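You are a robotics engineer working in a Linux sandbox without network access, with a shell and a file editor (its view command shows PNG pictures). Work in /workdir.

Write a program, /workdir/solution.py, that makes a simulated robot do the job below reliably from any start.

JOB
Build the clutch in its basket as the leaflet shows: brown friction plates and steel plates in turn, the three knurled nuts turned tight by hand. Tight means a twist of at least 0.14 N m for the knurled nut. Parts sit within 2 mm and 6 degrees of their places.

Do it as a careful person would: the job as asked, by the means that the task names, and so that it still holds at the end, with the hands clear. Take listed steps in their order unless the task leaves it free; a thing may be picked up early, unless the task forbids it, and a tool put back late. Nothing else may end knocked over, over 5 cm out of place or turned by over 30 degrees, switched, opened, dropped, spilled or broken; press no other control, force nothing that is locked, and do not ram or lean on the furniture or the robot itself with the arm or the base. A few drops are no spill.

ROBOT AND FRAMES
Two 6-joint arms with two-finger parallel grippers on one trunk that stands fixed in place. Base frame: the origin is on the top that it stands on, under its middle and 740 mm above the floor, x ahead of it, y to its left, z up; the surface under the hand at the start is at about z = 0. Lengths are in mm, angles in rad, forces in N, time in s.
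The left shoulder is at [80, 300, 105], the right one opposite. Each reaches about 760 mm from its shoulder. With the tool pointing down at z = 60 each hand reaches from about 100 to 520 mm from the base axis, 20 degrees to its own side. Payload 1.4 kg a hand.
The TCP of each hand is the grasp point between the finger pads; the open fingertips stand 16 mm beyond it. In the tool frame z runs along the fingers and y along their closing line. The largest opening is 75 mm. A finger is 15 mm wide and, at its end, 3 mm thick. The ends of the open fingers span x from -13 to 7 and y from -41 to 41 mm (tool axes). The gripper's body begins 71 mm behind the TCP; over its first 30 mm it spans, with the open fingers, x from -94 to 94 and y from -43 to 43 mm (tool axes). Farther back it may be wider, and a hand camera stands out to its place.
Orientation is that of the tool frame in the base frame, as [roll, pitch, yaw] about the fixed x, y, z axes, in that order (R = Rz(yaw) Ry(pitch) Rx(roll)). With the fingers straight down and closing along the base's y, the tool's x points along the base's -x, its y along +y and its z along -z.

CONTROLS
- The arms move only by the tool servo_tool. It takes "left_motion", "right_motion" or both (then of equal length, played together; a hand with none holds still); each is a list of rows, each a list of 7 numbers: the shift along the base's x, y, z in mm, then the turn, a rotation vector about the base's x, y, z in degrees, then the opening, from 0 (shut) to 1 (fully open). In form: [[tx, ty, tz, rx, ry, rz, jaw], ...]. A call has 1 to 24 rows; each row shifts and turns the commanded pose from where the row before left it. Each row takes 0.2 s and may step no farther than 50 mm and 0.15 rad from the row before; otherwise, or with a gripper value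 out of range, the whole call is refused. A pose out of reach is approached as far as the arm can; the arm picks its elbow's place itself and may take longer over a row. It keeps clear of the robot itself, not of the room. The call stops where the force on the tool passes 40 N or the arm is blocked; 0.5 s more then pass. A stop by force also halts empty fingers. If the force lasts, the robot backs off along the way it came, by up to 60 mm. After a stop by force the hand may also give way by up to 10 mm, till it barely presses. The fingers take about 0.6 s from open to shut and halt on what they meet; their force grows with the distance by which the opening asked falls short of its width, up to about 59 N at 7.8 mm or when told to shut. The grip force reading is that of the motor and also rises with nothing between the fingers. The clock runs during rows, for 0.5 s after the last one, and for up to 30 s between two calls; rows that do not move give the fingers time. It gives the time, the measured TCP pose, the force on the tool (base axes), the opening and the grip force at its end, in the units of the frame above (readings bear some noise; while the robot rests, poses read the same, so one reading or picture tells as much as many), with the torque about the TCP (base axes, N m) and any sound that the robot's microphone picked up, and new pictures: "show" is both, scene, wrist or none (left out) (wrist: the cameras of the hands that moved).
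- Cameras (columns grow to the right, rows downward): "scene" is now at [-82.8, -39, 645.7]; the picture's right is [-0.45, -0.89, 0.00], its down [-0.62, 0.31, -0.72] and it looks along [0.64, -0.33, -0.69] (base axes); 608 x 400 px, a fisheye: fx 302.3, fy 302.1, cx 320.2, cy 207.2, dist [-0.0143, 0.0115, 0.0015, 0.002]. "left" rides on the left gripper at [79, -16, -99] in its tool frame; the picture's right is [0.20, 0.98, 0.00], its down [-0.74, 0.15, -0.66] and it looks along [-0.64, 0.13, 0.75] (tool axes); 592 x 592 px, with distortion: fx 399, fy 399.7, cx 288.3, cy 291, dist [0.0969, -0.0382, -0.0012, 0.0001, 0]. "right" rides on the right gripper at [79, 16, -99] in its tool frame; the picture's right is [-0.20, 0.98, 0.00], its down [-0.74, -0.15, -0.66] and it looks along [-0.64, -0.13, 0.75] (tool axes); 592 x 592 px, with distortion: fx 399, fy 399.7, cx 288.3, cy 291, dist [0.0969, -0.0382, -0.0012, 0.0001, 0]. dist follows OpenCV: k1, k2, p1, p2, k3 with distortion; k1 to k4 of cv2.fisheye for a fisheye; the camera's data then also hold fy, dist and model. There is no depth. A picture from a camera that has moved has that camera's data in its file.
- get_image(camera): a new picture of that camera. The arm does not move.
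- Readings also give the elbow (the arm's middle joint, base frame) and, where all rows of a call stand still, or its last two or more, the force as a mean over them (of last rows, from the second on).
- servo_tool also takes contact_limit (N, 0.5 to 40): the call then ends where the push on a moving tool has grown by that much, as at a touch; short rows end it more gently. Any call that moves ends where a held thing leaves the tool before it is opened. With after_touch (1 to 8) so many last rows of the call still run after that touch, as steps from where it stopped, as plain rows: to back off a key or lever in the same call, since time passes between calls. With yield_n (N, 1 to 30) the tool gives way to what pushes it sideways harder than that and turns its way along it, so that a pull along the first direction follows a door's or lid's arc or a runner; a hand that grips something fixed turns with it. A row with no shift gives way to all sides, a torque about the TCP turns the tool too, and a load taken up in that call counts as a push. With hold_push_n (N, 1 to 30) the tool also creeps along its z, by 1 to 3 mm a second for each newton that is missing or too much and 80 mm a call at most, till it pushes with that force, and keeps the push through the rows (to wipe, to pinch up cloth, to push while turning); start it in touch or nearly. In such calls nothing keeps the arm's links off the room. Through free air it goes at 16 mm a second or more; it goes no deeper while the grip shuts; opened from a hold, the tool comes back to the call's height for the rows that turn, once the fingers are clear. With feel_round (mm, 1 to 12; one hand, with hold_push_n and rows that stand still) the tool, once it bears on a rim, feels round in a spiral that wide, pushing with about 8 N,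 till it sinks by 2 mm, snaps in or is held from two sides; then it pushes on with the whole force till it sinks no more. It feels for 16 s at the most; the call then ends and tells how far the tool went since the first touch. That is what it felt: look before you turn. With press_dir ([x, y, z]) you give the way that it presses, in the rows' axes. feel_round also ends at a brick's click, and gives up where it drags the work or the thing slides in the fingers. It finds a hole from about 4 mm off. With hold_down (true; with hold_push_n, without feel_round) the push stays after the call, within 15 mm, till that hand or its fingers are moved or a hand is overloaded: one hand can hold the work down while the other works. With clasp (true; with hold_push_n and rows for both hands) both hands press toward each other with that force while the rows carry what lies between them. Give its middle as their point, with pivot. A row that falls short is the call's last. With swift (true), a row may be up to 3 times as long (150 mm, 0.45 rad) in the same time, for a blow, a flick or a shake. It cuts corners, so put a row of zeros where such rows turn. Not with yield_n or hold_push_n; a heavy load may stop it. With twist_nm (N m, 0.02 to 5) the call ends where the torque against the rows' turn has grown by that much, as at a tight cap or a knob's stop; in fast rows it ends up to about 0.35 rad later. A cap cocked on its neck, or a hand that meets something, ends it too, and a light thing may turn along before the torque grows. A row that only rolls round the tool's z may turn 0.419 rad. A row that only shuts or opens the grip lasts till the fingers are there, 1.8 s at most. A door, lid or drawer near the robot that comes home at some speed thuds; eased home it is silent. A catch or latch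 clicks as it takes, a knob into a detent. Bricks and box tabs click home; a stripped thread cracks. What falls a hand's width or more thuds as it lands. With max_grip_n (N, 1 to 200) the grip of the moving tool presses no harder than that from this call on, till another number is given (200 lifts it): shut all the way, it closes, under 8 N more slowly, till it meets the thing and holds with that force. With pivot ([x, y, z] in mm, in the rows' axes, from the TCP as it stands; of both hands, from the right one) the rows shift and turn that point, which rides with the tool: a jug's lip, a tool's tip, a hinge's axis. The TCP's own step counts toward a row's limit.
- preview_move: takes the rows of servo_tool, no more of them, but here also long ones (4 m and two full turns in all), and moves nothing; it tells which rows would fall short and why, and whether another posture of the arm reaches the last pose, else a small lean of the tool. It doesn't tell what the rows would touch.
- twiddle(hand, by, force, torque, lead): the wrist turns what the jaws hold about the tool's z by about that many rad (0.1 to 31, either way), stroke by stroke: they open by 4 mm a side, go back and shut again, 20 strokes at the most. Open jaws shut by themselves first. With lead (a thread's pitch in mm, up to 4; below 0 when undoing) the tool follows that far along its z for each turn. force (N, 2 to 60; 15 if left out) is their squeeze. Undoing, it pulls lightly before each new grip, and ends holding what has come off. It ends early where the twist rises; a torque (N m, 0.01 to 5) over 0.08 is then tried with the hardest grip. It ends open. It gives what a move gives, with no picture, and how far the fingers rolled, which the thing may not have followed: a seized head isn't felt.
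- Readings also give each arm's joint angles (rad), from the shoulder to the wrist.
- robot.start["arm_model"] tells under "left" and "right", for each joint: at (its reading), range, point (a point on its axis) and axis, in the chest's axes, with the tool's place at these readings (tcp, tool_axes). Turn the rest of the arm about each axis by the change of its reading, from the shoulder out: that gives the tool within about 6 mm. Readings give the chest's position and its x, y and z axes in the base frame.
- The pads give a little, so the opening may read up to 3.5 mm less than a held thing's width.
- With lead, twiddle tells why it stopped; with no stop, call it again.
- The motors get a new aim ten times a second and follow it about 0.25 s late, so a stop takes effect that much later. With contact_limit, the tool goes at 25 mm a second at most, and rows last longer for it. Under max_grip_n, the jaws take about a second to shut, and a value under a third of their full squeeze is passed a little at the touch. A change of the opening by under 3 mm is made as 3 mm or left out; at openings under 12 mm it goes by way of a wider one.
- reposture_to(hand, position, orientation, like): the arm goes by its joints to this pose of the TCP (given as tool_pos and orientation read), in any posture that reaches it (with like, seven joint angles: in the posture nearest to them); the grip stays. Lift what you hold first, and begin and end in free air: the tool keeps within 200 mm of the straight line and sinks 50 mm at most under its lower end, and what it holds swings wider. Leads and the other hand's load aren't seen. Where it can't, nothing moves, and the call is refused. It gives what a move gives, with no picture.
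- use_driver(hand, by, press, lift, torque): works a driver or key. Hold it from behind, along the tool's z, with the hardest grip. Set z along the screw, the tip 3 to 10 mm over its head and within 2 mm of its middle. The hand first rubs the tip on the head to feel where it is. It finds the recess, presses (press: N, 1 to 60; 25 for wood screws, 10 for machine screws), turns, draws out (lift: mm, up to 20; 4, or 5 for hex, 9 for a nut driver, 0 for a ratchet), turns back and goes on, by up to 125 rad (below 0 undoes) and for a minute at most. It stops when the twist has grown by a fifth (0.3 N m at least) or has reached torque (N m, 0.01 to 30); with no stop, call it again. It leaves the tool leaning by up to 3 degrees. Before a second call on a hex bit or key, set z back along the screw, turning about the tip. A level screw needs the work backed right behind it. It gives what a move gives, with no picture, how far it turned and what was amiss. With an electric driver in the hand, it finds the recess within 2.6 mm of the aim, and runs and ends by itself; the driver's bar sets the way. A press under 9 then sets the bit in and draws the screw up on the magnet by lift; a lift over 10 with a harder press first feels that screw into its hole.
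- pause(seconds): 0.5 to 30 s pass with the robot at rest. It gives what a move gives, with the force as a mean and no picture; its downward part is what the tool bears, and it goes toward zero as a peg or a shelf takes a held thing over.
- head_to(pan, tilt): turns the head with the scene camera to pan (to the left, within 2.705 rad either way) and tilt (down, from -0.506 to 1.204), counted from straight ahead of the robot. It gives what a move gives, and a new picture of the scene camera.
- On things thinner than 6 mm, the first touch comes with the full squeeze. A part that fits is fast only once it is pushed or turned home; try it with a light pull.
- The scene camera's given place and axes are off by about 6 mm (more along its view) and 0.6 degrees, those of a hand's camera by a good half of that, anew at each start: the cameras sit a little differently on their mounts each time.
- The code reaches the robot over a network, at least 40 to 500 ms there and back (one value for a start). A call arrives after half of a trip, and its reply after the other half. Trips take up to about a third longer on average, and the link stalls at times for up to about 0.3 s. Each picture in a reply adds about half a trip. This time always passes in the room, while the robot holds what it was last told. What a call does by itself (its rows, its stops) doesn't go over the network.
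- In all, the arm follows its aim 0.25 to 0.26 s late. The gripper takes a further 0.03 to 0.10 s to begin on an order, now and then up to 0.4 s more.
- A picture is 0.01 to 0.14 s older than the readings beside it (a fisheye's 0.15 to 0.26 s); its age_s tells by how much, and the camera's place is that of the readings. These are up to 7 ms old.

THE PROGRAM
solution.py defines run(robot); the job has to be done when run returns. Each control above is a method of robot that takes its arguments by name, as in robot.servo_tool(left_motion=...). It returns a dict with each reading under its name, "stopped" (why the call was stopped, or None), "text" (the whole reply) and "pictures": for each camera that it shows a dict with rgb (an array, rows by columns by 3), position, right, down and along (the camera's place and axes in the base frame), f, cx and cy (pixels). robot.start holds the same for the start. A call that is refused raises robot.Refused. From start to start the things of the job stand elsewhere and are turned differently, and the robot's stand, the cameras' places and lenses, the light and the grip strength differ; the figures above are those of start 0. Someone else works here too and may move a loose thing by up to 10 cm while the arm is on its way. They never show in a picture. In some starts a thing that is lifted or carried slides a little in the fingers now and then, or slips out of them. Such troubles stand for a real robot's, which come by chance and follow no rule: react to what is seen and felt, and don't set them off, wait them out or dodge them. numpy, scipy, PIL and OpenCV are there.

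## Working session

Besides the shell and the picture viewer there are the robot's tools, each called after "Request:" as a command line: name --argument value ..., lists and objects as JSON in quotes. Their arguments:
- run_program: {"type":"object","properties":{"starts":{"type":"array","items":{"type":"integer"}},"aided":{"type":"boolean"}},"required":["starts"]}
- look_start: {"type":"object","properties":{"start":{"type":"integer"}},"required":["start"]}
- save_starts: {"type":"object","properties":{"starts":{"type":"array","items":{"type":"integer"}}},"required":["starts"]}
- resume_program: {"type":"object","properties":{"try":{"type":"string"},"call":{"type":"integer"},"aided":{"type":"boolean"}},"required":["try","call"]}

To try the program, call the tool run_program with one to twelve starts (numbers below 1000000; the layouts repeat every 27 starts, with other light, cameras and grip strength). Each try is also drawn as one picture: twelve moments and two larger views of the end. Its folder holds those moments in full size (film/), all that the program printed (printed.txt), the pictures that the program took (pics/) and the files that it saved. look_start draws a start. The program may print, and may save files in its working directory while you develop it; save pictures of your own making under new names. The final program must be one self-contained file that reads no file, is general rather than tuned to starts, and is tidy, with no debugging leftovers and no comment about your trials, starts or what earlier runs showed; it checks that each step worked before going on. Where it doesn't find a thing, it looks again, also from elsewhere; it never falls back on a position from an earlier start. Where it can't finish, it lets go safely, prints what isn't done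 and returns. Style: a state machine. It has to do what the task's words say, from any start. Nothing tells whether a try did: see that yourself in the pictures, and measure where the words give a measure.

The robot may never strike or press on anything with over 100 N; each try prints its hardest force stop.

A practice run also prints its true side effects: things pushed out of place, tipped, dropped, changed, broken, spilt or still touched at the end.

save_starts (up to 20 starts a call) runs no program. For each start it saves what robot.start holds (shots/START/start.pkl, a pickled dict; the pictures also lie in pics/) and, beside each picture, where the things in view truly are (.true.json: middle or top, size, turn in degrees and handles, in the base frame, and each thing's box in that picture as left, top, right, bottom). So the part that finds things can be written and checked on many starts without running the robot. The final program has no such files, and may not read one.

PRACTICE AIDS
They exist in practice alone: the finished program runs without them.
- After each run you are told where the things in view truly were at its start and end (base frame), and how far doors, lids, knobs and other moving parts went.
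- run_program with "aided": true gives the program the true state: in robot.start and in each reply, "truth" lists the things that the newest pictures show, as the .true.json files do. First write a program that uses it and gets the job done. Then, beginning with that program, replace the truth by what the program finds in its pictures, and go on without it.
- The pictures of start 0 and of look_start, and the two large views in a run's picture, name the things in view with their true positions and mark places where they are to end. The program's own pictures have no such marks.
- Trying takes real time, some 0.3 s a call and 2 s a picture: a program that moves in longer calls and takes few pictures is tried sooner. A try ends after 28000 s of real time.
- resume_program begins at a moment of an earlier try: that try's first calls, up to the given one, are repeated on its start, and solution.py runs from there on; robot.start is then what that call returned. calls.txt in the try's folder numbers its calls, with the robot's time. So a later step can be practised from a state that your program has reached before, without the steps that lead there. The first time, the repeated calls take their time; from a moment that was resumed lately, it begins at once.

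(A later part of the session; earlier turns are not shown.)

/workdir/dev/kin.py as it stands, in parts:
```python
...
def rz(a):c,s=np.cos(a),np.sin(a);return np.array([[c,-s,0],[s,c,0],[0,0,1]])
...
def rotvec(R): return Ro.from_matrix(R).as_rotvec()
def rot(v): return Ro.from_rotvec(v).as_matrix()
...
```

Request:
run_program --starts '[1]'

```text
start 1: the program ran to its end; ended at 92 s after 80 calls; force stops 0; side effects: none; picture: runs/005_start1/film.png
truly, at the start (base frame, mm): friction plate middle [180.0, 65.0, 14.0], turned -90.0 degrees; steel clutch plate middle [180.0, -405.0, 13.0], turned -86.0 degrees; friction plate middle [180.0, -265.0, 14.0], turned -96.0 degrees; steel clutch plate middle [320.0, 65.0, 13.0], turned -78.0 degrees; friction plate middle [180.0, 205.0, 14.0], turned -102.0 degrees; steel clutch plate middle [320.0, -265.0, 13.0], turned -70.0 degrees; friction plate middle [320.0, 205.0, 14.0], turned -108.0 degrees; pressure plate middle [320.0, -481.0, 17.0], turned -155.0 degrees; release bearing middle [329.0, -207.0, 13.0], turned 99.0 degrees; clutch spring middle [408.0, -48.0, 14.0], turned -3.0 degrees; clutch spring middle [541.0, 278.0, 14.0], turned -103.0 degrees; clutch spring middle [180.0, 321.0, 14.0], turned 114.0 degrees; knurled nut middle [433.0, -170.0, 7.0], turned 153.0 degrees; knurled nut middle [432.0, -287.0, 19.0], turned 164.0 degrees; knurled nut middle [481.0, -345.0, 7.0], turned 142.0 degrees; clutch basket middle [290.0, -100.0, 55.0], turned -90.0 degrees
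truly, at the end (base frame, mm): friction plate middle [180.0, 65.0, 14.0], turned -90.0 degrees; steel clutch plate middle [180.0, -405.0, 13.0], turned -86.0 degrees; friction plate middle [180.0, -265.0, 14.0], turned -96.0 degrees; steel clutch plate middle [320.0, 65.0, 13.0], turned -78.0 degrees; friction plate middle [180.0, 205.0, 14.0], turned -102.0 degrees; steel clutch plate middle [320.0, -265.0, 13.0], turned -70.0 degrees; friction plate middle [320.0, 205.0, 14.0], turned -108.0 degrees; pressure plate middle [320.0, -481.0, 17.0], turned -155.0 degrees; release bearing middle [329.0, -207.0, 13.0], turned 99.0 degrees; lifter pin middle [422.0, -124.0, 10.0], turned 6.0 degrees; clutch spring middle [408.0, -48.0, 14.0], turned -3.0 degrees; spring retainer middle [425.0, 115.0, 22.0], turned -90.0 degrees; spring retainer middle [425.0, 65.0, 22.0], turned -90.0 degrees; clutch spring middle [180.0, 321.0, 14.0], turned 114.0 degrees; spring retainer middle [425.0, 15.0, 22.0], turned -90.0 degrees; knurled nut middle [433.0, -170.0, 7.0], turned 153.0 degrees
0  [340, -200, 150] [ 0.9  1.  -0.4] [ 0.296 -0.226  0.183] None
1 basket [ 290. -100.  135.] [ 0.  -0.4  0.9] [0.268 0.006 0.393] None
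2 basket [ 290. -100.  135.] [ 0.5  0.6 -0.9] [-0.063  0.184  0.076] None
3 basket [ 290. -100.  135.] [ 0.8  1.  -0.6] [ 0.018 -0.029  0.057] None
4 basket [ 290. -100.  135.] [-0.5 -1.5  0.1] [ 0.072 -0.128 -0.096] None
5 basket [ 290. -100.  135.] [ 0.2 -1.   0.4] [0.114 0.036 0.011] None
6 basket [ 290. -100.  135.] [ 0.6  0.6 -1. ] [-0.294  0.238 -0.028] None
7 basket [ 290. -100.  140.] [-0.7 -0.1 -0.2] [0.043 0.002 0.169] None
8 basket [ 270. -120.  135.] [0.7 1.8 0.4] [ 0.406 -0.175  0.298] None
9 basket [ 245. -140.  125.] [1.2 1.9 2.7] [0.351 0.066 0.19 ] None
10 basket [ 290. -130.  135.] [-1.8 -0.9 -0.5] [-0.426  0.222 -0.089] None
11 basket [270. -80. 135.] [ 0.7  0.7 -0.2] [0.129 0.013 0.301] None
12 S [320, -265, 135] [ 1.7  0.  -0.3] [-0.075 -0.126 -0.184] None
13 S [320, -265, 70] [ 1.2 -0.4  1.4] [-0.052 -0.296 -0.07 ] None
refused F [180, -265, 70] it found no way there; nothing moved
14 S [180, -405, 70] [ 1.9 -2.  -0.3] [-0.354  0.082 -0.101] None
15 P [320, -481, 100] [-1.9  0.   0.5] [-0.15  -0.175  0.031] None
16 P [320, -481, 65] [ 0.3 -1.3  1.9] [-0.21  -0.342 -0.026] None
17 N [432, -287, 60] [0.3 2.  0.3] [0.263 0.01  0.382] None
18 rack [440, -400, 70] [ 1.4 -1.8 -1. ] [-0.188  0.081 -0.166] None
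19 up [400, -297, 150] [2.7 0.5 2.2] [-0.022 -0.929  0.264] None
20 ret [425, 65, 80] [-0.6 -1.4  1.3] [-0.435 -0.092 -0.203] None
21 ret [425, 65, 45] [ 0.  -1.5  1.6] [-0.435 -0.092 -0.203] None
22 S [320, 65, 70] [ 0.4 -0.6 -1.3] [ 0.001  0.308 -0.095] None
23 F [180, 65, 70] [ 0.2 -0.6 -0.9] [0.365 0.418 0.177] None
24 F [180, 150, 140] [ 1.2 -1.   0.2] [-0.245 -0.152 -0.145] None
25 x [300, 100, 250] [ 0.3 -0.9 -1.5] [0.207 0.359 0.065] None
```

```bash
cd /workdir; ls runs/005_start1; cat > dev/sheet.py <<'E'
import numpy as np,cv2
def sheet(ims,cols,out='/tmp/a.png',scale=1,labels=None):
    ims=[cv2.resize(np.ascontiguousarray(i),None,fx=scale,fy=scale,interpolation=cv2.INTER_CUBIC if scale>1 else cv2.INTER_AREA) for i in ims]
    h=max(i.shape[0] for i in ims);w=max(i.shape[1] for i in ims)
    W=np.zeros((h*((len(ims)+cols-1)//cols),w*cols,3),np.uint8)
    for k,i in enumerate(ims):
        if i.ndim==2:i=np.dstack([i]*3)
        i=i.copy()
        if labels: cv2.putText(i,str(labels[k]),(3,14),0,0.45,(0,0,0),3);cv2.putText(i,str(labels[k]),(3,14),0,0.45,(255,255,0),1)
        W[(k//cols)*h:(k//cols)*h+i.shape[0],(k%cols)*w:(k%cols)*w+i.shape[1]]=i
    cv2.imwrite(out,W[:,:,::-1])
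E
cat > /tmp/t.py <<'E'
import sys;sys.path.insert(0,'/workdir/dev')
from sheet import *
import pickle
L=pickle.load(open('/workdir/runs/005_start1/log.pkl','rb'))
im=lambda k:L[k]['g']['pictures'][L[k]['h']]['rgb']
ks=[1,3,6,8,9,10]
sheet([im(k)[:440][::-1,::-1] for k in ks],3,labels=ks)
E
python3 /tmp/t.py
```

```text
calls.txt
film
film.png
log.pkl
pics
printed.txt
solution.py
```

View /tmp/a.png

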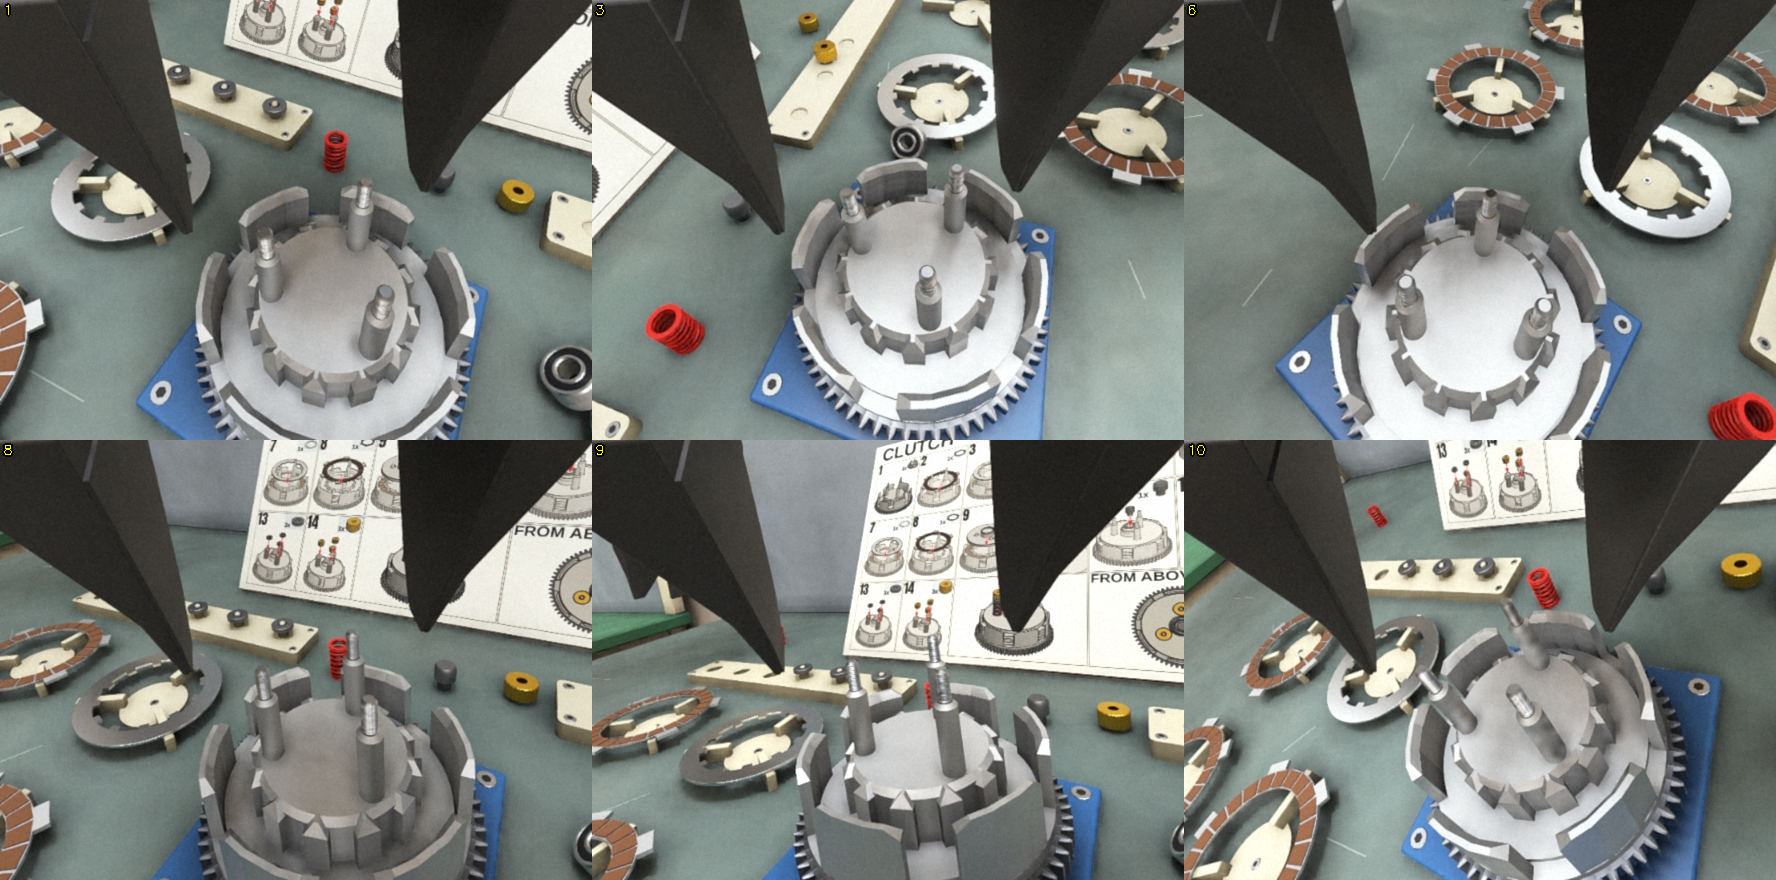

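```bash
cd /workdir; cat > /tmp/t.py <<'E'
import sys;sys.path.insert(0,'/workdir/dev')
from sheet import *
import pickle
L=pickle.load(open('/workdir/runs/005_start1/log.pkl','rb'))
im=lambda k:L[k]['g']['pictures'][L[k]['h']]['rgb']
ks=[13,23,15,16,17,21]
sheet([im(k)[:440][::-1,::-1] for k in ks],3,labels=ks)
E
python3 /tmp/t.py
```

```text
(no output)
```

View /tmp/a.png

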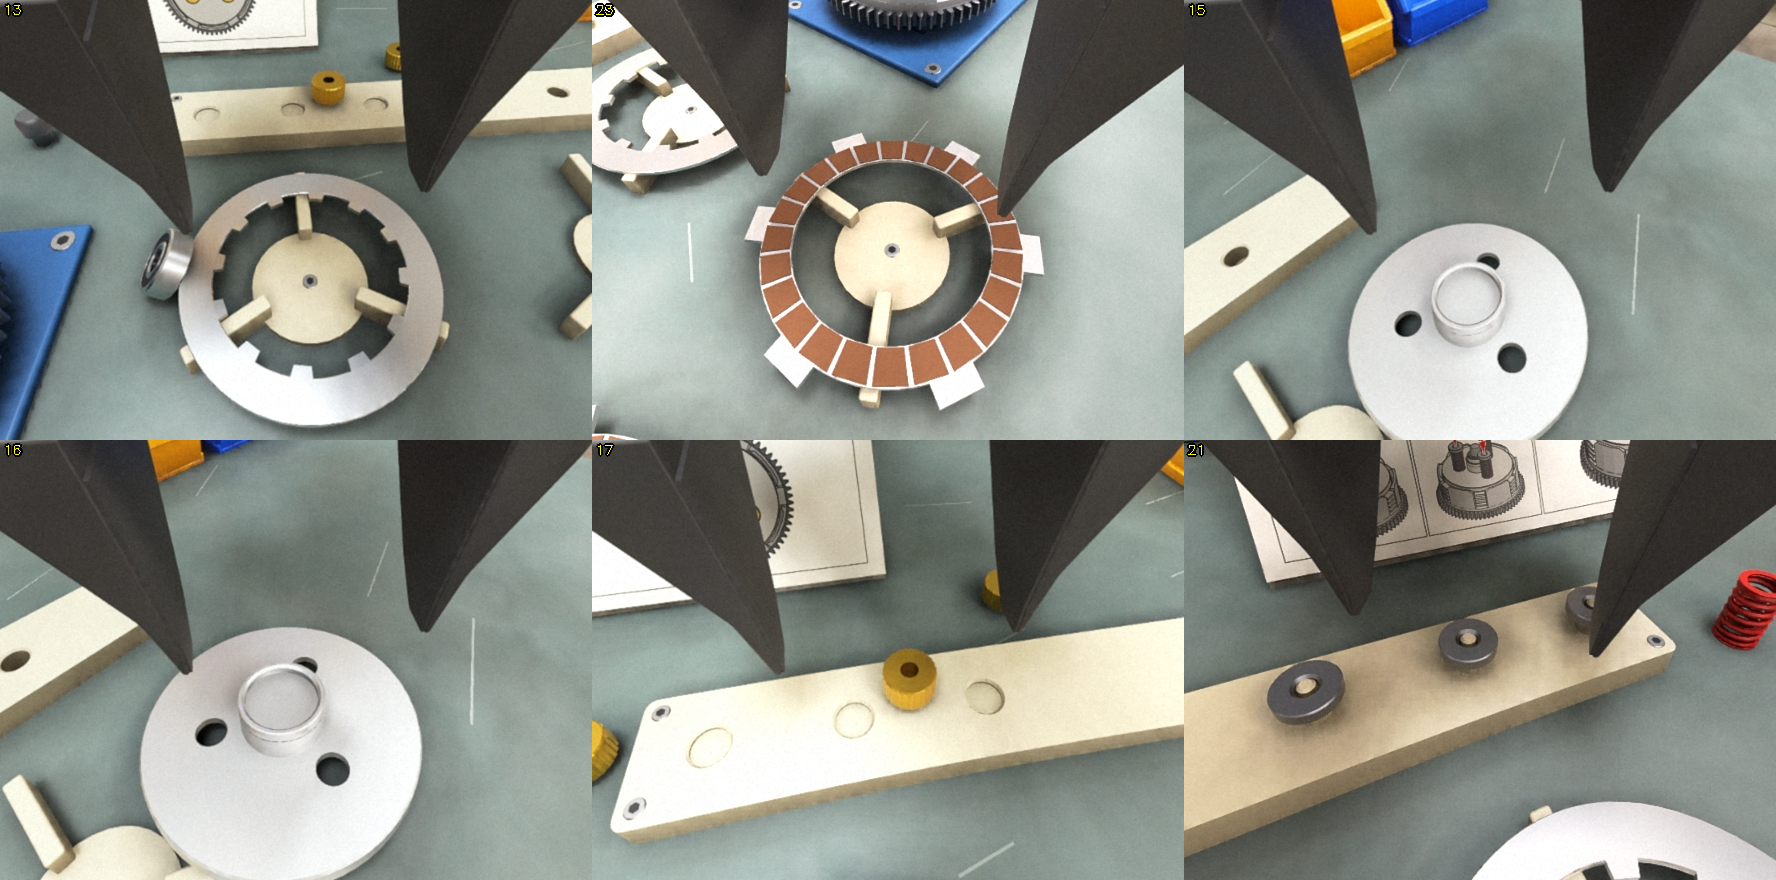

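```bash
cd /workdir; cat > /tmp/t.py <<'E'
import sys;sys.path.insert(0,'/workdir/dev')
from sheet import *
import pickle
L=pickle.load(open('/workdir/runs/005_start1/log.pkl','rb'))
im=lambda k:L[k]['g']['pictures'][L[k]['h']]['rgb']
sheet([im(9)[0:260,110:400][::-1,::-1],im(3)[0:260,110:400][::-1,::-1]],2,scale=3)
E
python3 /tmp/t.py
```

```text
(no output)
```

View /tmp/a.png

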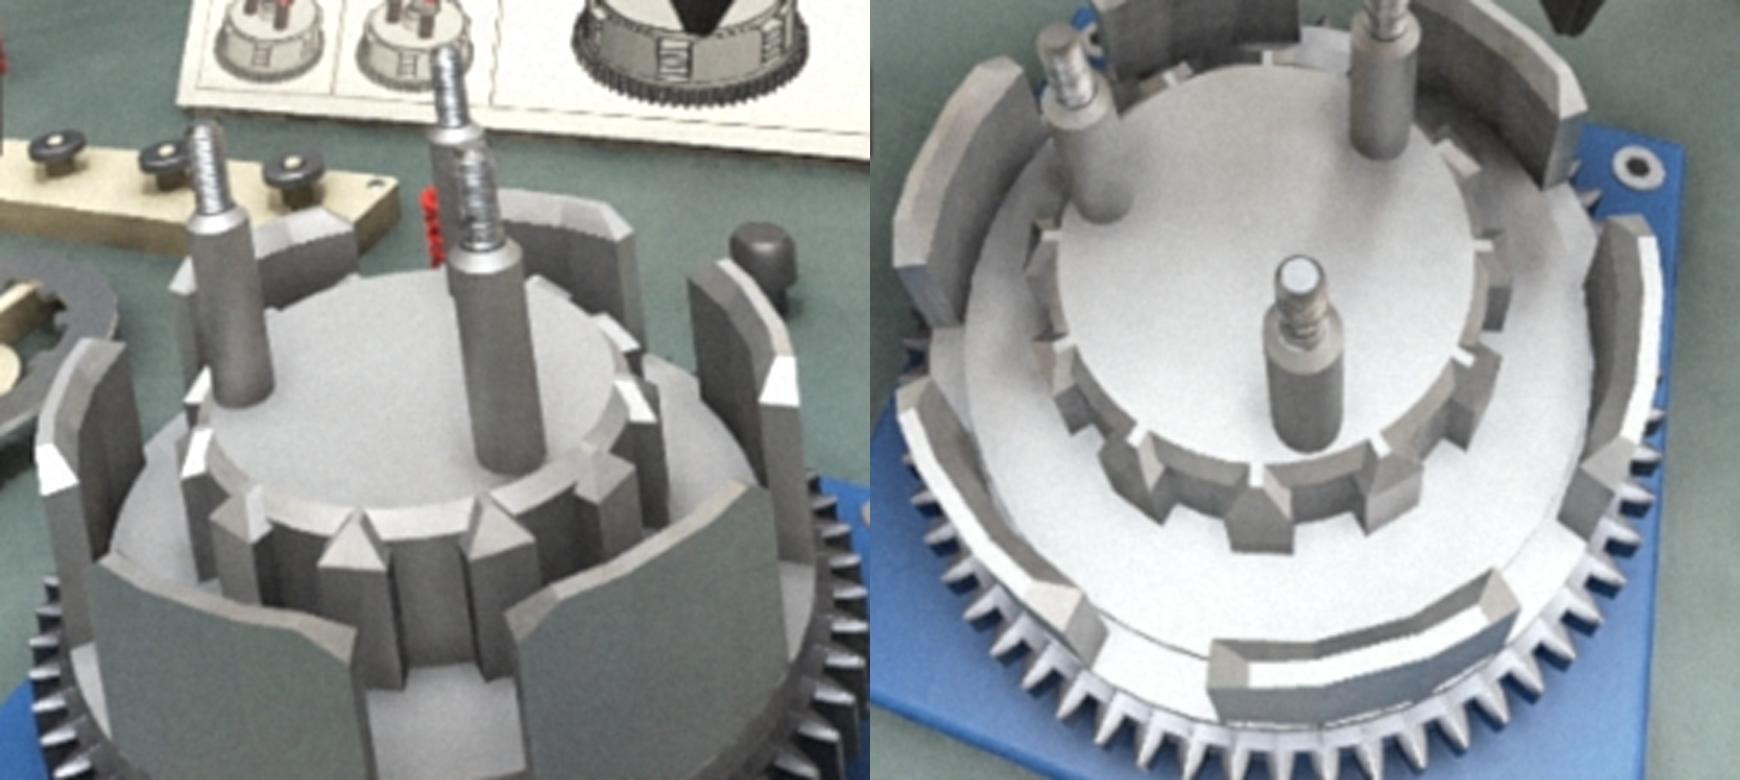

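```bash
cd /workdir; cat > dev/cam.py <<'E'
import numpy as np,cv2
class View:
    def __init__(s,pic):
        s.rgb=pic['rgb'];s.p=np.array(pic['position'],float)
        u,_,vt=np.linalg.svd(np.array([pic['right'],pic['down'],pic['along']],float).T);s.R=u@vt
        s.f=np.array([pic['f'],pic.get('fy',pic['f'])]);s.c=np.array([pic['cx'],pic['cy']])
        s.k=np.array(pic['dist'],float);s.fish=pic['model']=='fisheye'
    def pix(s,X):
        k=s.k
        if s.fish:
            r=np.hypot(X[...,0],X[...,1])+1e-9;t=np.arctan2(r,X[...,2]);t2=t*t
            return X[...,:2]*(t*(1+t2*(k[0]+t2*(k[1]+t2*(k[2]+t2*k[3]))))/r)[...,None]*s.f+s.c
        z=np.maximum(X[...,2],1e-3);x=X[...,0]/z;y=X[...,1]/z;r2=np.minimum(x*x+y*y,1.6)
        g=1+r2*(k[0]+r2*(k[1]+r2*k[4]))
        return np.stack([x*g+2*k[2]*x*y+k[3]*(r2+2*x*x),y*g+k[2]*(r2+2*y*y)+2*k[3]*x*y],-1)*s.f+s.c
    def project(s,P): return s.pix((np.asarray(P,float)-s.p)@s.R)
    def rays(s,uv):
        uv=np.asarray(uv,float);K=np.array([[s.f[0],0,s.c[0]],[0,s.f[1],s.c[1]],[0,0,1]])
        f=cv2.fisheye.undistortPoints if s.fish else cv2.undistortPoints
        n=f(uv.reshape(-1,1,2),K,s.k).reshape(uv.shape)
        d=np.concatenate([n,np.ones(n.shape[:-1]+(1,))],-1)
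        return d/np.linalg.norm(d,axis=-1,keepdims=True)
    def onplane(s,uv,z):
        d=s.rays(uv)@s.R.T
        return s.p+d*((z-s.p[2])/d[...,2])[...,None]
    def top(s,c,z,half,res):
        g=np.arange(-half,half+1e-6,res)
        X,Y=np.meshgrid(c[0]-g,c[1]-g,indexing='ij')
        uv=s.project(np.stack([X,Y,X*0+z],-1)).astype(np.float32)
        return cv2.remap(s.rgb,uv[...,0],uv[...,1],cv2.INTER_CUBIC)
E
cat > /tmp/t.py <<'E'
import sys;sys.path.insert(0,'/workdir/dev')
from sheet import *;from cam import *
import pickle
L=pickle.load(open('/workdir/runs/005_start1/log.pkl','rb'))
V=lambda k:View(L[k]['g']['pictures'][L[k]['h']])
def grid(i):
    i=i.copy()
    for k in range(0,i.shape[0],50):
        i[k,::3]=(255,0,0) if k!=250 else (0,255,0);i[::3,k]=(255,0,0) if k!=250 else (0,255,0)
    return i
ks=[1,3,6,10,7,11]
sheet([grid(V(k).top((290,-100),7,100,0.4)) for k in ks],3,labels=ks)
E
python3 /tmp/t.py
```

```text
(no output)
```

View /tmp/a.png

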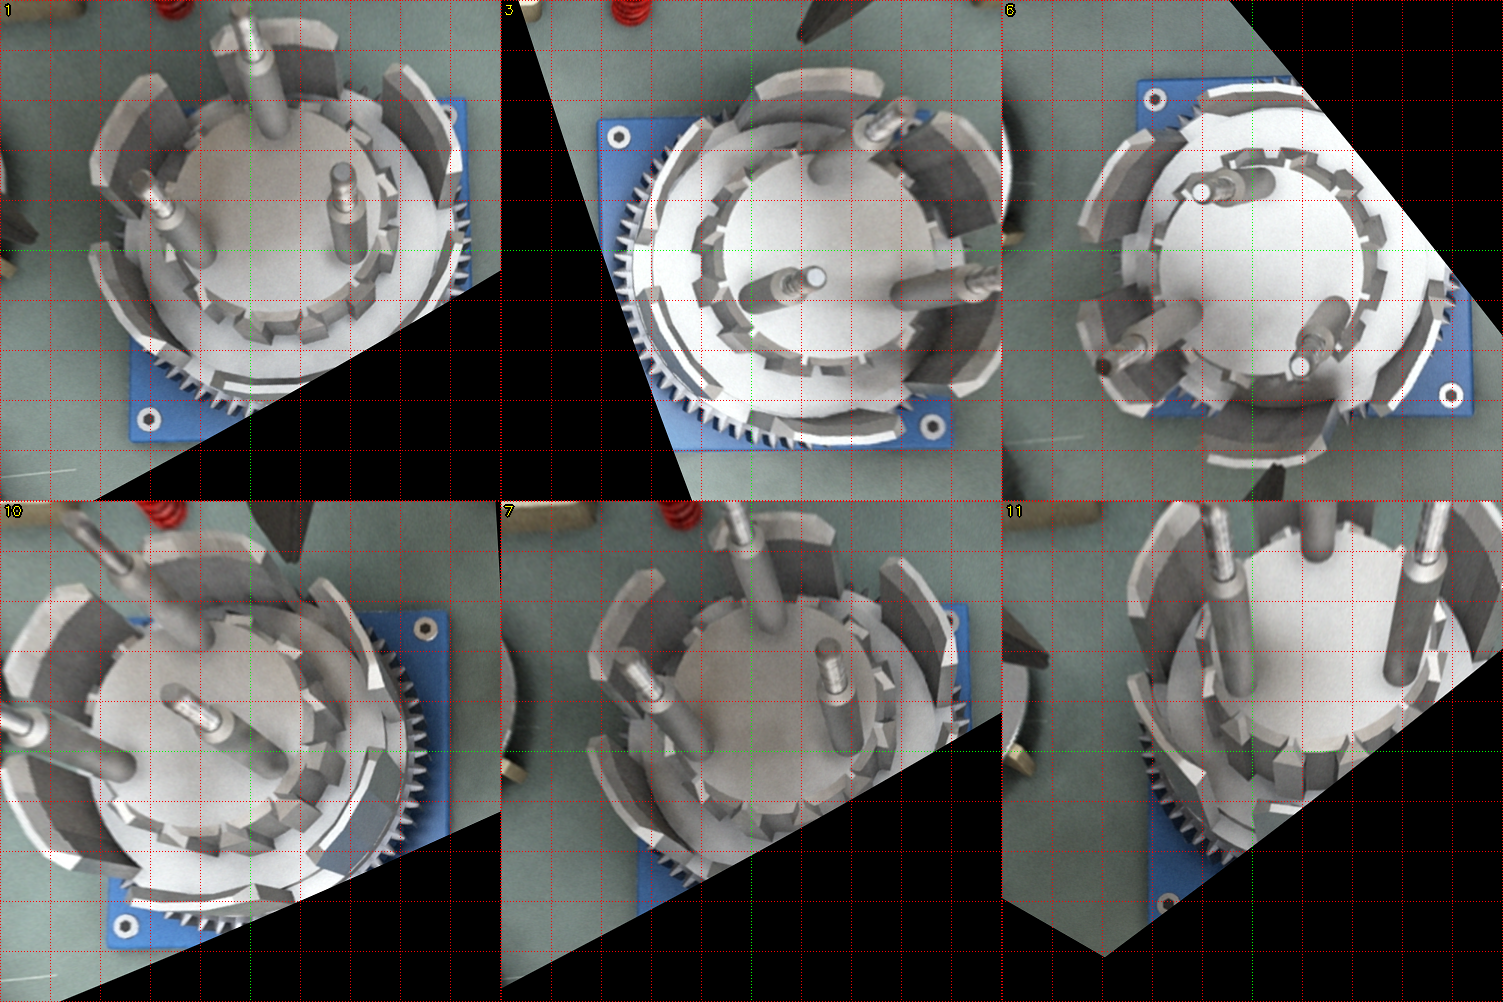

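```bash
cd /workdir; cat > dev/shape.py <<'E'
import numpy as np,cv2
from scipy.spatial import ConvexHull
from kin import rot,rotvec,rz,rx,ry
def unit(v):
    v=np.asarray(v,float);return v/(np.linalg.norm(v,axis=-1,keepdims=True)+1e-12)
def pose(R=None,p=(0,0,0)):
    T=np.eye(4);T[:3,3]=p
    if R is not None:T[:3,:3]=R
    return T
inv=np.linalg.inv
def apply(T,P): return np.asarray(P,float)@T[:3,:3].T+T[:3,3]
class Shape:
    def __init__(s,step=1.5):
        s.step=step;s.pts=np.zeros((0,3));s.tan=np.zeros((0,3));s.cones=np.zeros((0,7));s.blocks=[];s.tag=np.zeros(0,int)
    def _add(s,p,t): s.pts=np.vstack([s.pts,p]);s.tan=np.vstack([s.tan,t])
    def circle(s,r,z,at=(0,0),arc=(0,360)):
        a0,a1=np.radians(arc);n=max(4,int(max(r,3)*(a1-a0)/s.step));a=a0+(np.arange(n)+.5)*(a1-a0)/n
        s._add(np.c_[at[0]+r*np.cos(a),at[1]+r*np.sin(a),a*0+z],np.c_[-np.sin(a),np.cos(a),a*0]);return s
    def line(s,a,b):
        a,b=np.array(a,float),np.array(b,float);n=max(1,int(np.linalg.norm(b-a)/s.step+.37))
        s._add(a+np.outer((np.arange(n)+.5)/n,b-a),np.tile(unit(b-a),(n,1)));return s
    def lathe(s,profile,at=(0,0),rims=None,sides=True):
        for k,(r,z) in enumerate(profile):
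            if r>0 and (rims is None or k in rims): s.circle(r,z,at)
        s.cones=np.vstack([s.cones]+[[*at,*a,*b,sides] for a,b in zip(profile,profile[1:])]);return s
    def block(s,corners,edges=()):
        corners=np.array(corners,float)
        s.blocks.append(np.unique(ConvexHull(corners).equations.round(3),axis=0))
        for path in edges:
            for a,b in zip(path,path[1:]): s.line(corners[a],corners[b])
        return s
    def outline(s,eye):
        P,T=[s.pts],[s.tan]
        for x,y,r0,z0,r1,z1,sides in s.cones:
            if not sides or z1-z0<1.4: continue
            e=eye[:2]-(x,y);k=(r0+(r1-r0)*(eye[2]-z0)/(z1-z0))/(np.hypot(*e)+1e-9)
            if abs(k)>=1: continue
            n=max(1,int((z1-z0)/s.step+.37));t=((np.arange(n)+.5)/n)[:,None]
            for a in np.arctan2(e[1],e[0])+np.array([-1,1])*np.arccos(k):
                A,B=(np.array([x+(r+.02)*np.cos(a),y+(r+.02)*np.sin(a),z]) for r,z in((r0,z0),(r1,z1)))
                P.append(A+t*(B-A));T.append(np.tile(unit(B-A),(n,1)))
        return np.vstack(P),np.vstack(T)
    def hides(s,eye,P,grow=-0.15):
        D=eye-P;L=np.linalg.norm(D,axis=1);D=D/L[:,None];hid=np.zeros(len(P),bool)
        with np.errstate(all='ignore'):
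            for x,y,r0,z0,r1,z1,_ in s.cones:
                X,Y=P[:,0]-x,P[:,1]-y
                if abs(z1-z0)<1e-3:
                    t=(z0-P[:,2])/D[:,2];r=np.hypot(X+t*D[:,0],Y+t*D[:,1])
                    hid|=(t>.5)&(t<L)&(r>min(r0,r1))&(r<max(r0,r1));continue
                k=(r1-r0)/(z1-z0);r=r0+k*(P[:,2]-z0);w=k*D[:,2]
                a=D[:,0]**2+D[:,1]**2-w*w;b=X*D[:,0]+Y*D[:,1]-r*w;q=np.sqrt(b*b-a*(X*X+Y*Y-r*r))
                for t in((-b+q)/a,(-b-q)/a):
                    z=P[:,2]+t*D[:,2];hid|=(t>.5)&(t<L)&(z>min(z0,z1))&(z<max(z0,z1))
            for E in s.blocks:
                d=D@E[:,:3].T;t=-(P@E[:,:3].T+E[:,3]-grow)/np.where(np.abs(d)<1e-9,1e-9,d)
                hid|=np.maximum(np.where(d<0,t,0).max(1),0)<np.minimum(np.where(d>=0,t,1e9).min(1),L)
        return hid
def prep(view):
    if not hasattr(view,'soft'):
        g=np.sqrt(view.rgb.astype(np.float32)+12)*22
        view.soft=cv2.GaussianBlur(g,(0,0),0.7)
    return view.soft
def sample(img,uv):
    uv=uv.astype(np.float32)
    return cv2.remap(img,uv[...,0],uv[...,1],cv2.INTER_LINEAR,borderMode=cv2.BORDER_REPLICATE)
def visible(view,shape,T,others=(),mask=None):
    eye=inv(T)[:3,3];P,D=shape.outline(eye);X=apply(T,P);uv=view.pix(X)
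    h,w=view.rgb.shape[:2]
    ok=(X[:,2]>20)&(uv[:,0]>3)&(uv[:,0]<w-4)&(uv[:,1]>3)&(uv[:,1]<h-4)
    if mask is not None: ok[ok]=~mask[uv[ok,1].astype(int),uv[ok,0].astype(int)]
    ok[ok]=~shape.hides(eye,P[ok])
    for o,To in others:
        Ti=inv(To);ok[ok]=~o.hides(Ti[:3,3],apply(Ti,X[ok]),0.5)
    t=view.pix(X+0.2*D@T[:3,:3].T)-uv;n=unit(t)[:,::-1]*[1,-1]
    ok&=np.linalg.norm(t,axis=1)*X[:,2]>0.06*view.f[0]
    return P[ok],uv[ok],n[ok],np.flatnonzero(ok)
def profiles(view,uv,n,reach):
    s=np.arange(-reach-.5,reach+.6,.5);t=n[:,::-1]*[1,-1];img=prep(view)
    base=uv[:,None]+s[None,:,None]*n[:,None]
    a,b,c=(sample(img,base+k*1.2*t[:,None]) for k in(-1,0,1))
    m=(a+b+c)/3;g=np.linalg.norm(m[:,2:]-m[:,:-2],axis=-1)
    across=np.linalg.norm(c-a,axis=-1)[:,1:-1]/2.4
    return s[1:-1],np.maximum(g-across,0)
def candidates(view,uv,n,reach,keep=4):
    s,g=profiles(view,uv,n,reach)
    l,m,r=g[:,:-2],g[:,1:-1],g[:,2:]
    peak=np.where((m>l)&(m>=r)&(m>3),m,0)
    at=s[1:-1]+.25*(l-r)/np.minimum(l-2*m+r,-1e-6)*(peak>0)
    k=np.argsort(-peak,1)[:,:keep];peak=np.take_along_axis(peak,k,1)
    return np.take_along_axis(at,k,1),peak/(peak+12)
def jac(view,T,P,n):
    A=P@T[:3,:3].T;X=A+T[:3,3];uv=view.pix(X)
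    G=np.stack([((view.pix(X+e*.01)-uv)*n).sum(1)*100 for e in np.eye(3)],1)
    return np.c_[G,np.cross(A,G)]
def nudge(T,d):
    return pose(rot(d[3:])@T[:3,:3],T[:3,3]+d[:3])
def assign(at,w,shift,sig):
    k=w*np.exp(-.5*((at-shift[:,None])/sig)**2);tot=k.sum(1)
    return (k*at).sum(1)/(tot+1e-9),tot/(tot+.25)
def fit(view,shape,T,info=None,T0=None,others=(),mask=None,sigmas=(4,2.5,1.5,1,.7)):
    if info is None: info=np.diag([1e-3]*3+[10.]*3)
    if T0 is None:T0=T
    for sig in sigmas:
        P,uv,n,idx=visible(view,shape,T,others,mask)
        if len(P)<8: return T,0,0
        at,w=candidates(view,uv,n,int(2.5*sig+2));J=jac(view,T,P,n);d=np.zeros(6)
        off=np.r_[T[:3,3]-T0[:3,3],rotvec(T[:3,:3]@T0[:3,:3].T)]
        for _ in range(8):
            goal,wt=assign(at,w,J@d,sig);W=wt/(sig*sig*2)
            d=np.linalg.solve(J.T@(J*W[:,None])+info,J.T@(W*goal)-info@off)
        T=nudge(T,d)
    return T,float(wt.mean()),len(P)
def draw(view,shape,T,img=None,scale=2,col=(0,255,0),others=(),mask=None):
    if img is None: img=cv2.resize(view.rgb,None,fx=scale,fy=scale,interpolation=cv2.INTER_CUBIC)
    P,uv,n,_=visible(view,shape,T,others,mask)
    for u in (uv+.5)*scale-.5: cv2.circle(img,(int(u[0]*16),int(u[1]*16)),14,col,-1,cv2.LINE_AA,4)
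    return img
E
cat > /tmp/t.py <<'E'
import sys;sys.path.insert(0,'/workdir/dev')
from sheet import *;from cam import *;from shape import *
import pickle
from scipy.optimize import least_squares
np.set_printoptions(precision=2,suppress=True)
L=pickle.load(open('/workdir/runs/005_start1/log.pkl','rb'))
V=lambda k:View(L[k]['g']['pictures'][L[k]['h']])
def back(v,xy): return v.project([290+100-0.4*xy[1],-100+100-0.4*xy[0],7])
def pts(R,zp):
    d={'s'+n:np.array([a*60,b*60,7.5]) for n,a,b in(('++',1,1),('+-',1,-1),('-+',-1,1),('--',-1,-1))}
    for k in range(3): d['t%d'%k]=rz(k*2*np.pi/3)@[R,0,102]
    return d
obs={3:{'s++':(117,137),'s--':(431,426),'t1':(316,276),'t0':(403,103)},6:{'s++':(153,99),'s--':(449,395),'t0':(199,191),'t2':(298,366),'t1':(101,367)},1:{'s-+':(149,419),'t1':(142,182),'t2':(343,172),'s+-':(446,116)}}
vs={k:V(k) for k in obs}
T0={k:inv(pose(v.R,v.p))@pose(None,(290,-100,0)) for k,v in vs.items()}
def res(x):
    P=pts(x[0],0);r=[]
    for i,k in enumerate(obs):
        T=nudge(T0[k],x[1+6*i:7+6*i])
        for n,xy in obs[k].items(): r+=list(vs[k].pix(apply(T,P[n]))-back(vs[k],xy))
    return np.array(r)
s=least_squares(res,np.r_[25,np.zeros(18)]);print(s.x[0],np.abs(s.fun).max())
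out=[]
for i,k in enumerate(obs):
    T=nudge(T0[k],s.x[1+6*i:7+6*i]);C=pose(None,(290,-100,0))@inv(T);v=vs[k]
    print(k,C[:3,3]-v.p,np.degrees(rotvec(C[:3,:3]@v.R.T)))
    v.R=C[:3,:3];v.p=C[:3,3]
def tri(a,pa,b,pb):
    A=np.zeros((3,3));B=np.zeros(3)
    for k,xy in((a,pa),(b,pb)):
        d=vs[k].R@vs[k].rays(back(V(k),xy));M=np.eye(3)-np.outer(d,d);A+=M;B+=M@vs[k].p
    return np.linalg.solve(A,B)-[290,-100,0]
def grid(i):
    i=i.copy()
    for k in range(0,i.shape[0],40):
        i[k,::3]=(255,0,0) if k!=280 else (0,255,0);i[::3,k]=(255,0,0) if k!=280 else (0,255,0)
    return i
sheet([grid(vs[k].top((290,-100),z,70,0.25)) for z in (50,) for k in obs],3)
pickle.dump({k:(v.R,v.p) for k,v in vs.items()},open('/tmp/p.pkl','wb'))
E
python3 /tmp/t.py
```

```text
27.515422967119466 0.8477274094985319
3 [-7.62  6.45  0.9 ] [ 0.67 -5.09 -1.15]
6 [-15.5    4.5    2.48] [ 3.19 -3.02 -1.27]
1 [-12.25  10.18  -7.06] [ 2.76 -4.68 -1.06]
```

View /tmp/a.png

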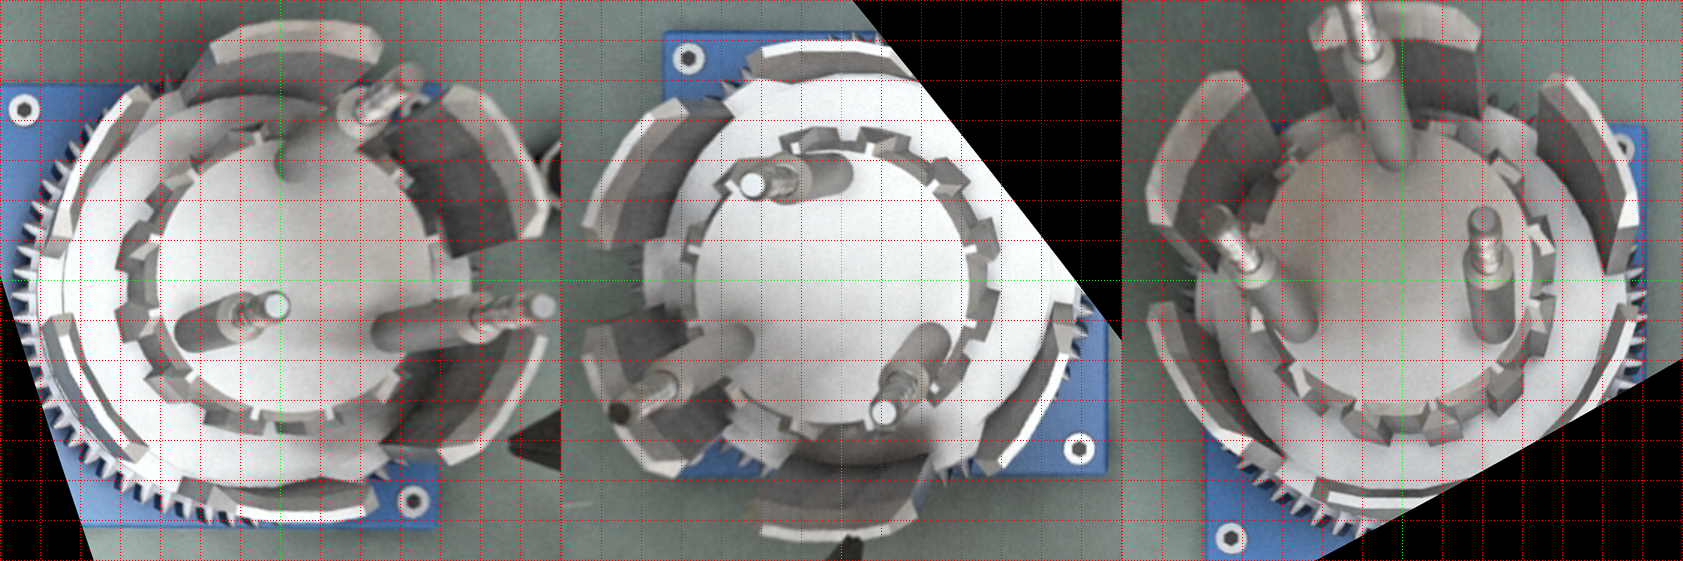

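```bash
cd /workdir; cat > dev/measure.py <<'E'
from shape import *
def measure(build,par,views,Ts,free=None,sigmas=(4,3,2,1.5,1,.8,.7),masks=None,posefix=None,verbose=True,others=None):
    par=dict(par);free=[k for k in (free or par)];Ts=list(Ts);n=len(free);m=len(views)
    for sig in sigmas:
        S=build(par);Sp=[build({**par,k:par[k]+1e-3}) for k in free]
        rows=[]
        for i,(v,T) in enumerate(zip(views,Ts)):
            P,uv,nn,idx=visible(v,S,T,others=others[i] if others else (),mask=masks[i] if masks else None)
            at,w=candidates(v,uv,nn,int(2.5*sig+2));J=np.zeros((len(P),n+6*m));J[:,n+6*i:n+6*i+6]=jac(v,T,P,nn)
            eye=inv(T)[:3,3];N=len(S.outline(eye)[0])
            for j,s in enumerate(Sp):
                Q=s.outline(eye)[0]
                if len(Q)==N: J[:,j]=np.clip(((v.pix(apply(T,Q[idx]))-uv)*nn).sum(1)*1e3,-20,20)
            rows.append((J,at,w))
        J,at,w=(np.vstack([r[k] for r in rows]) for k in range(3));d=np.zeros(n+6*m)
        info=np.diag([0.3]*n+(list(posefix) if posefix is not None else [1e-3]*3+[10.]*3)*m)
        for _ in range(10):
            goal,wt=assign(at,w,J@d,sig);W=wt/(2*sig*sig)
            d=np.linalg.solve(J.T@(J*W[:,None])+info,J.T@(W*goal))
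        for j,k in enumerate(free): par[k]+=d[j]
        Ts=[nudge(T,d[n+6*i:n+6*i+6]) for i,T in enumerate(Ts)]
    if verbose: print('score %.3f'%wt.mean(),{k:round(float(v),2) for k,v in par.items()})
    return par,Ts
def darkmask(v):
    g=cv2.GaussianBlur(v.rgb.max(2),(0,0),1.5)<88
    n,l=cv2.connectedComponents(cv2.morphologyEx(g.astype(np.uint8),cv2.MORPH_OPEN,np.ones((5,5))))
    m=np.isin(l,[k for k in set(l[480:].ravel()) if k]);m[:215]=0
    return cv2.dilate(m.astype(np.uint8),np.ones((7,7)))>0
E
cat > /tmp/t.py <<'E'
import sys;sys.path.insert(0,'/workdir/dev')
from sheet import *;from cam import *;from measure import *
import pickle
np.set_printoptions(precision=2,suppress=True)
L=pickle.load(open('/workdir/runs/005_start1/log.pkl','rb'))
V=lambda k:View(L[k]['g']['pictures'][L[k]['h']])
par=dict(b=67,zb=7,a=60,wr=3.8,zf=24,rfl=51,zfl=27,ri=53.5,ro=58,w=8.5,zt=66,zc=61,rt=56,wt=11.5,rh=33,zh=58,rh2=35.5,zh2=54,rs=39.5,ws=3.5,zs=53,R=27.5,rp=5,zp=86,rst=3,ztop=102,rtop=2.3,km=1.)
def build(p):
    globals().update(p);s=Shape()
    s.block([(x*b,y*b,z) for z in(0,zb) for x,y in((1,1),(1,-1),(-1,-1),(-1,1))],[(4,5,6,7,4)])
    for x in(-a,a):
        for y in(-a,a): s.circle(wr,zb+.3,(x,y))
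    s.lathe([(63.5,7),(63.5,19),(58,19),(58,zf),(0,zf)],rims=(),sides=False)
    s.lathe([(rfl,zfl-1),(rfl,zfl),(rh2,zfl),(rh2,zh2),(rh,zh),(0,zh)],rims=(1,3,4),sides=False)
    def ring(r,w,z,sg): 
        t=np.radians(30)-np.arcsin(w/r);return [(r*km*1.,0,z),(r*np.cos(t),sg*r*np.sin(t),z)]
    for k in range(6):
        for sg in(1,-1):
            C=ring(ri,w,zf,sg)+ring(ro,w,zf,sg)+ring(ri,w,zc,sg)+ring(ro,w,zc,sg)+ring(rt,wt,zt,sg)+ring(ro,wt,zt,sg)
            s.block(np.array(C)@rz(k*np.pi/3).T,[(1,5,9,11,7,3),(4,5,7),(8,9),(10,11)])
    for k in range(12):
        C=[(r,y*ws,z) for z in(zfl,zs) for r in(rh2-1,rs) for y in(-1,1)]+[(rh+1.5,-.6,zh),(rh+1.5,.6,zh),(rh-.5,-.6,zh),(rh-.5,.6,zh)]
        s.block(np.array(C)@rz(np.radians(15+30*k)).T,[(2,6,8),(3,7,9),(6,7),(2,3)])
    for k in range(3):
        at=(rz(k*2*np.pi/3)@[R,0,0])[:2]
        s.lathe([(rp,zh),(rp,zp),(rst,zp+2),(rst,ztop-.7),(rtop,ztop),(0,ztop)],at,rims=(0,1,4))
    return s
Pz=pickle.load(open('/tmp/p.pkl','rb'))
ks=list(Pz);vs=[V(k) for k in ks];Ts=[inv(pose(*Pz[k]))@pose(None,(290,-100,0)) for k in ks]
ms=[darkmask(v) for v in vs]
free=[k for k in par if k not in('ztop','zb','a','zf')]
par,Ts=measure(build,par,vs,Ts,free,sigmas=(4,4,3,3,2,2,1.5,1,.8),masks=ms,posefix=[1]*3+[3e4]*3)
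S=build(par)
sheet([draw(v,S,T,mask=m,scale=2.5)[0:700,330:1130][::-1,::-1] for v,T,m in zip(vs,Ts,ms)][:2],2)
pickle.dump((par,dict(zip(ks,Ts))),open('/tmp/p2.pkl','wb'))
E
cp /tmp/t.py dev/m_basket.py; time python3 /tmp/t.py
```

```text
score 0.540 {'b': 68.3, 'zb': 7.0, 'a': 60.0, 'wr': 2.09, 'zf': 24.0, 'rfl': 51.77, 'zfl': 37.21, 'ri': 53.27, 'ro': 58.41, 'w': 9.0, 'zt': 62.77, 'zc': 58.63, 'rt': 55.9, 'wt': 14.63, 'rh': 32.57, 'zh': 58.07, 'rh2': 32.55, 'zh2': 58.0, 'rs': 38.44, 'ws': 4.51, 'zs': 54.29, 'R': 26.99, 'rp': 5.0, 'zp': 93.3, 'rst': 2.99, 'ztop': 102.0, 'rtop': 2.12, 'km': 1.0}
real	0m4.110s
user	0m5.135s
sys	0m0.190s
```

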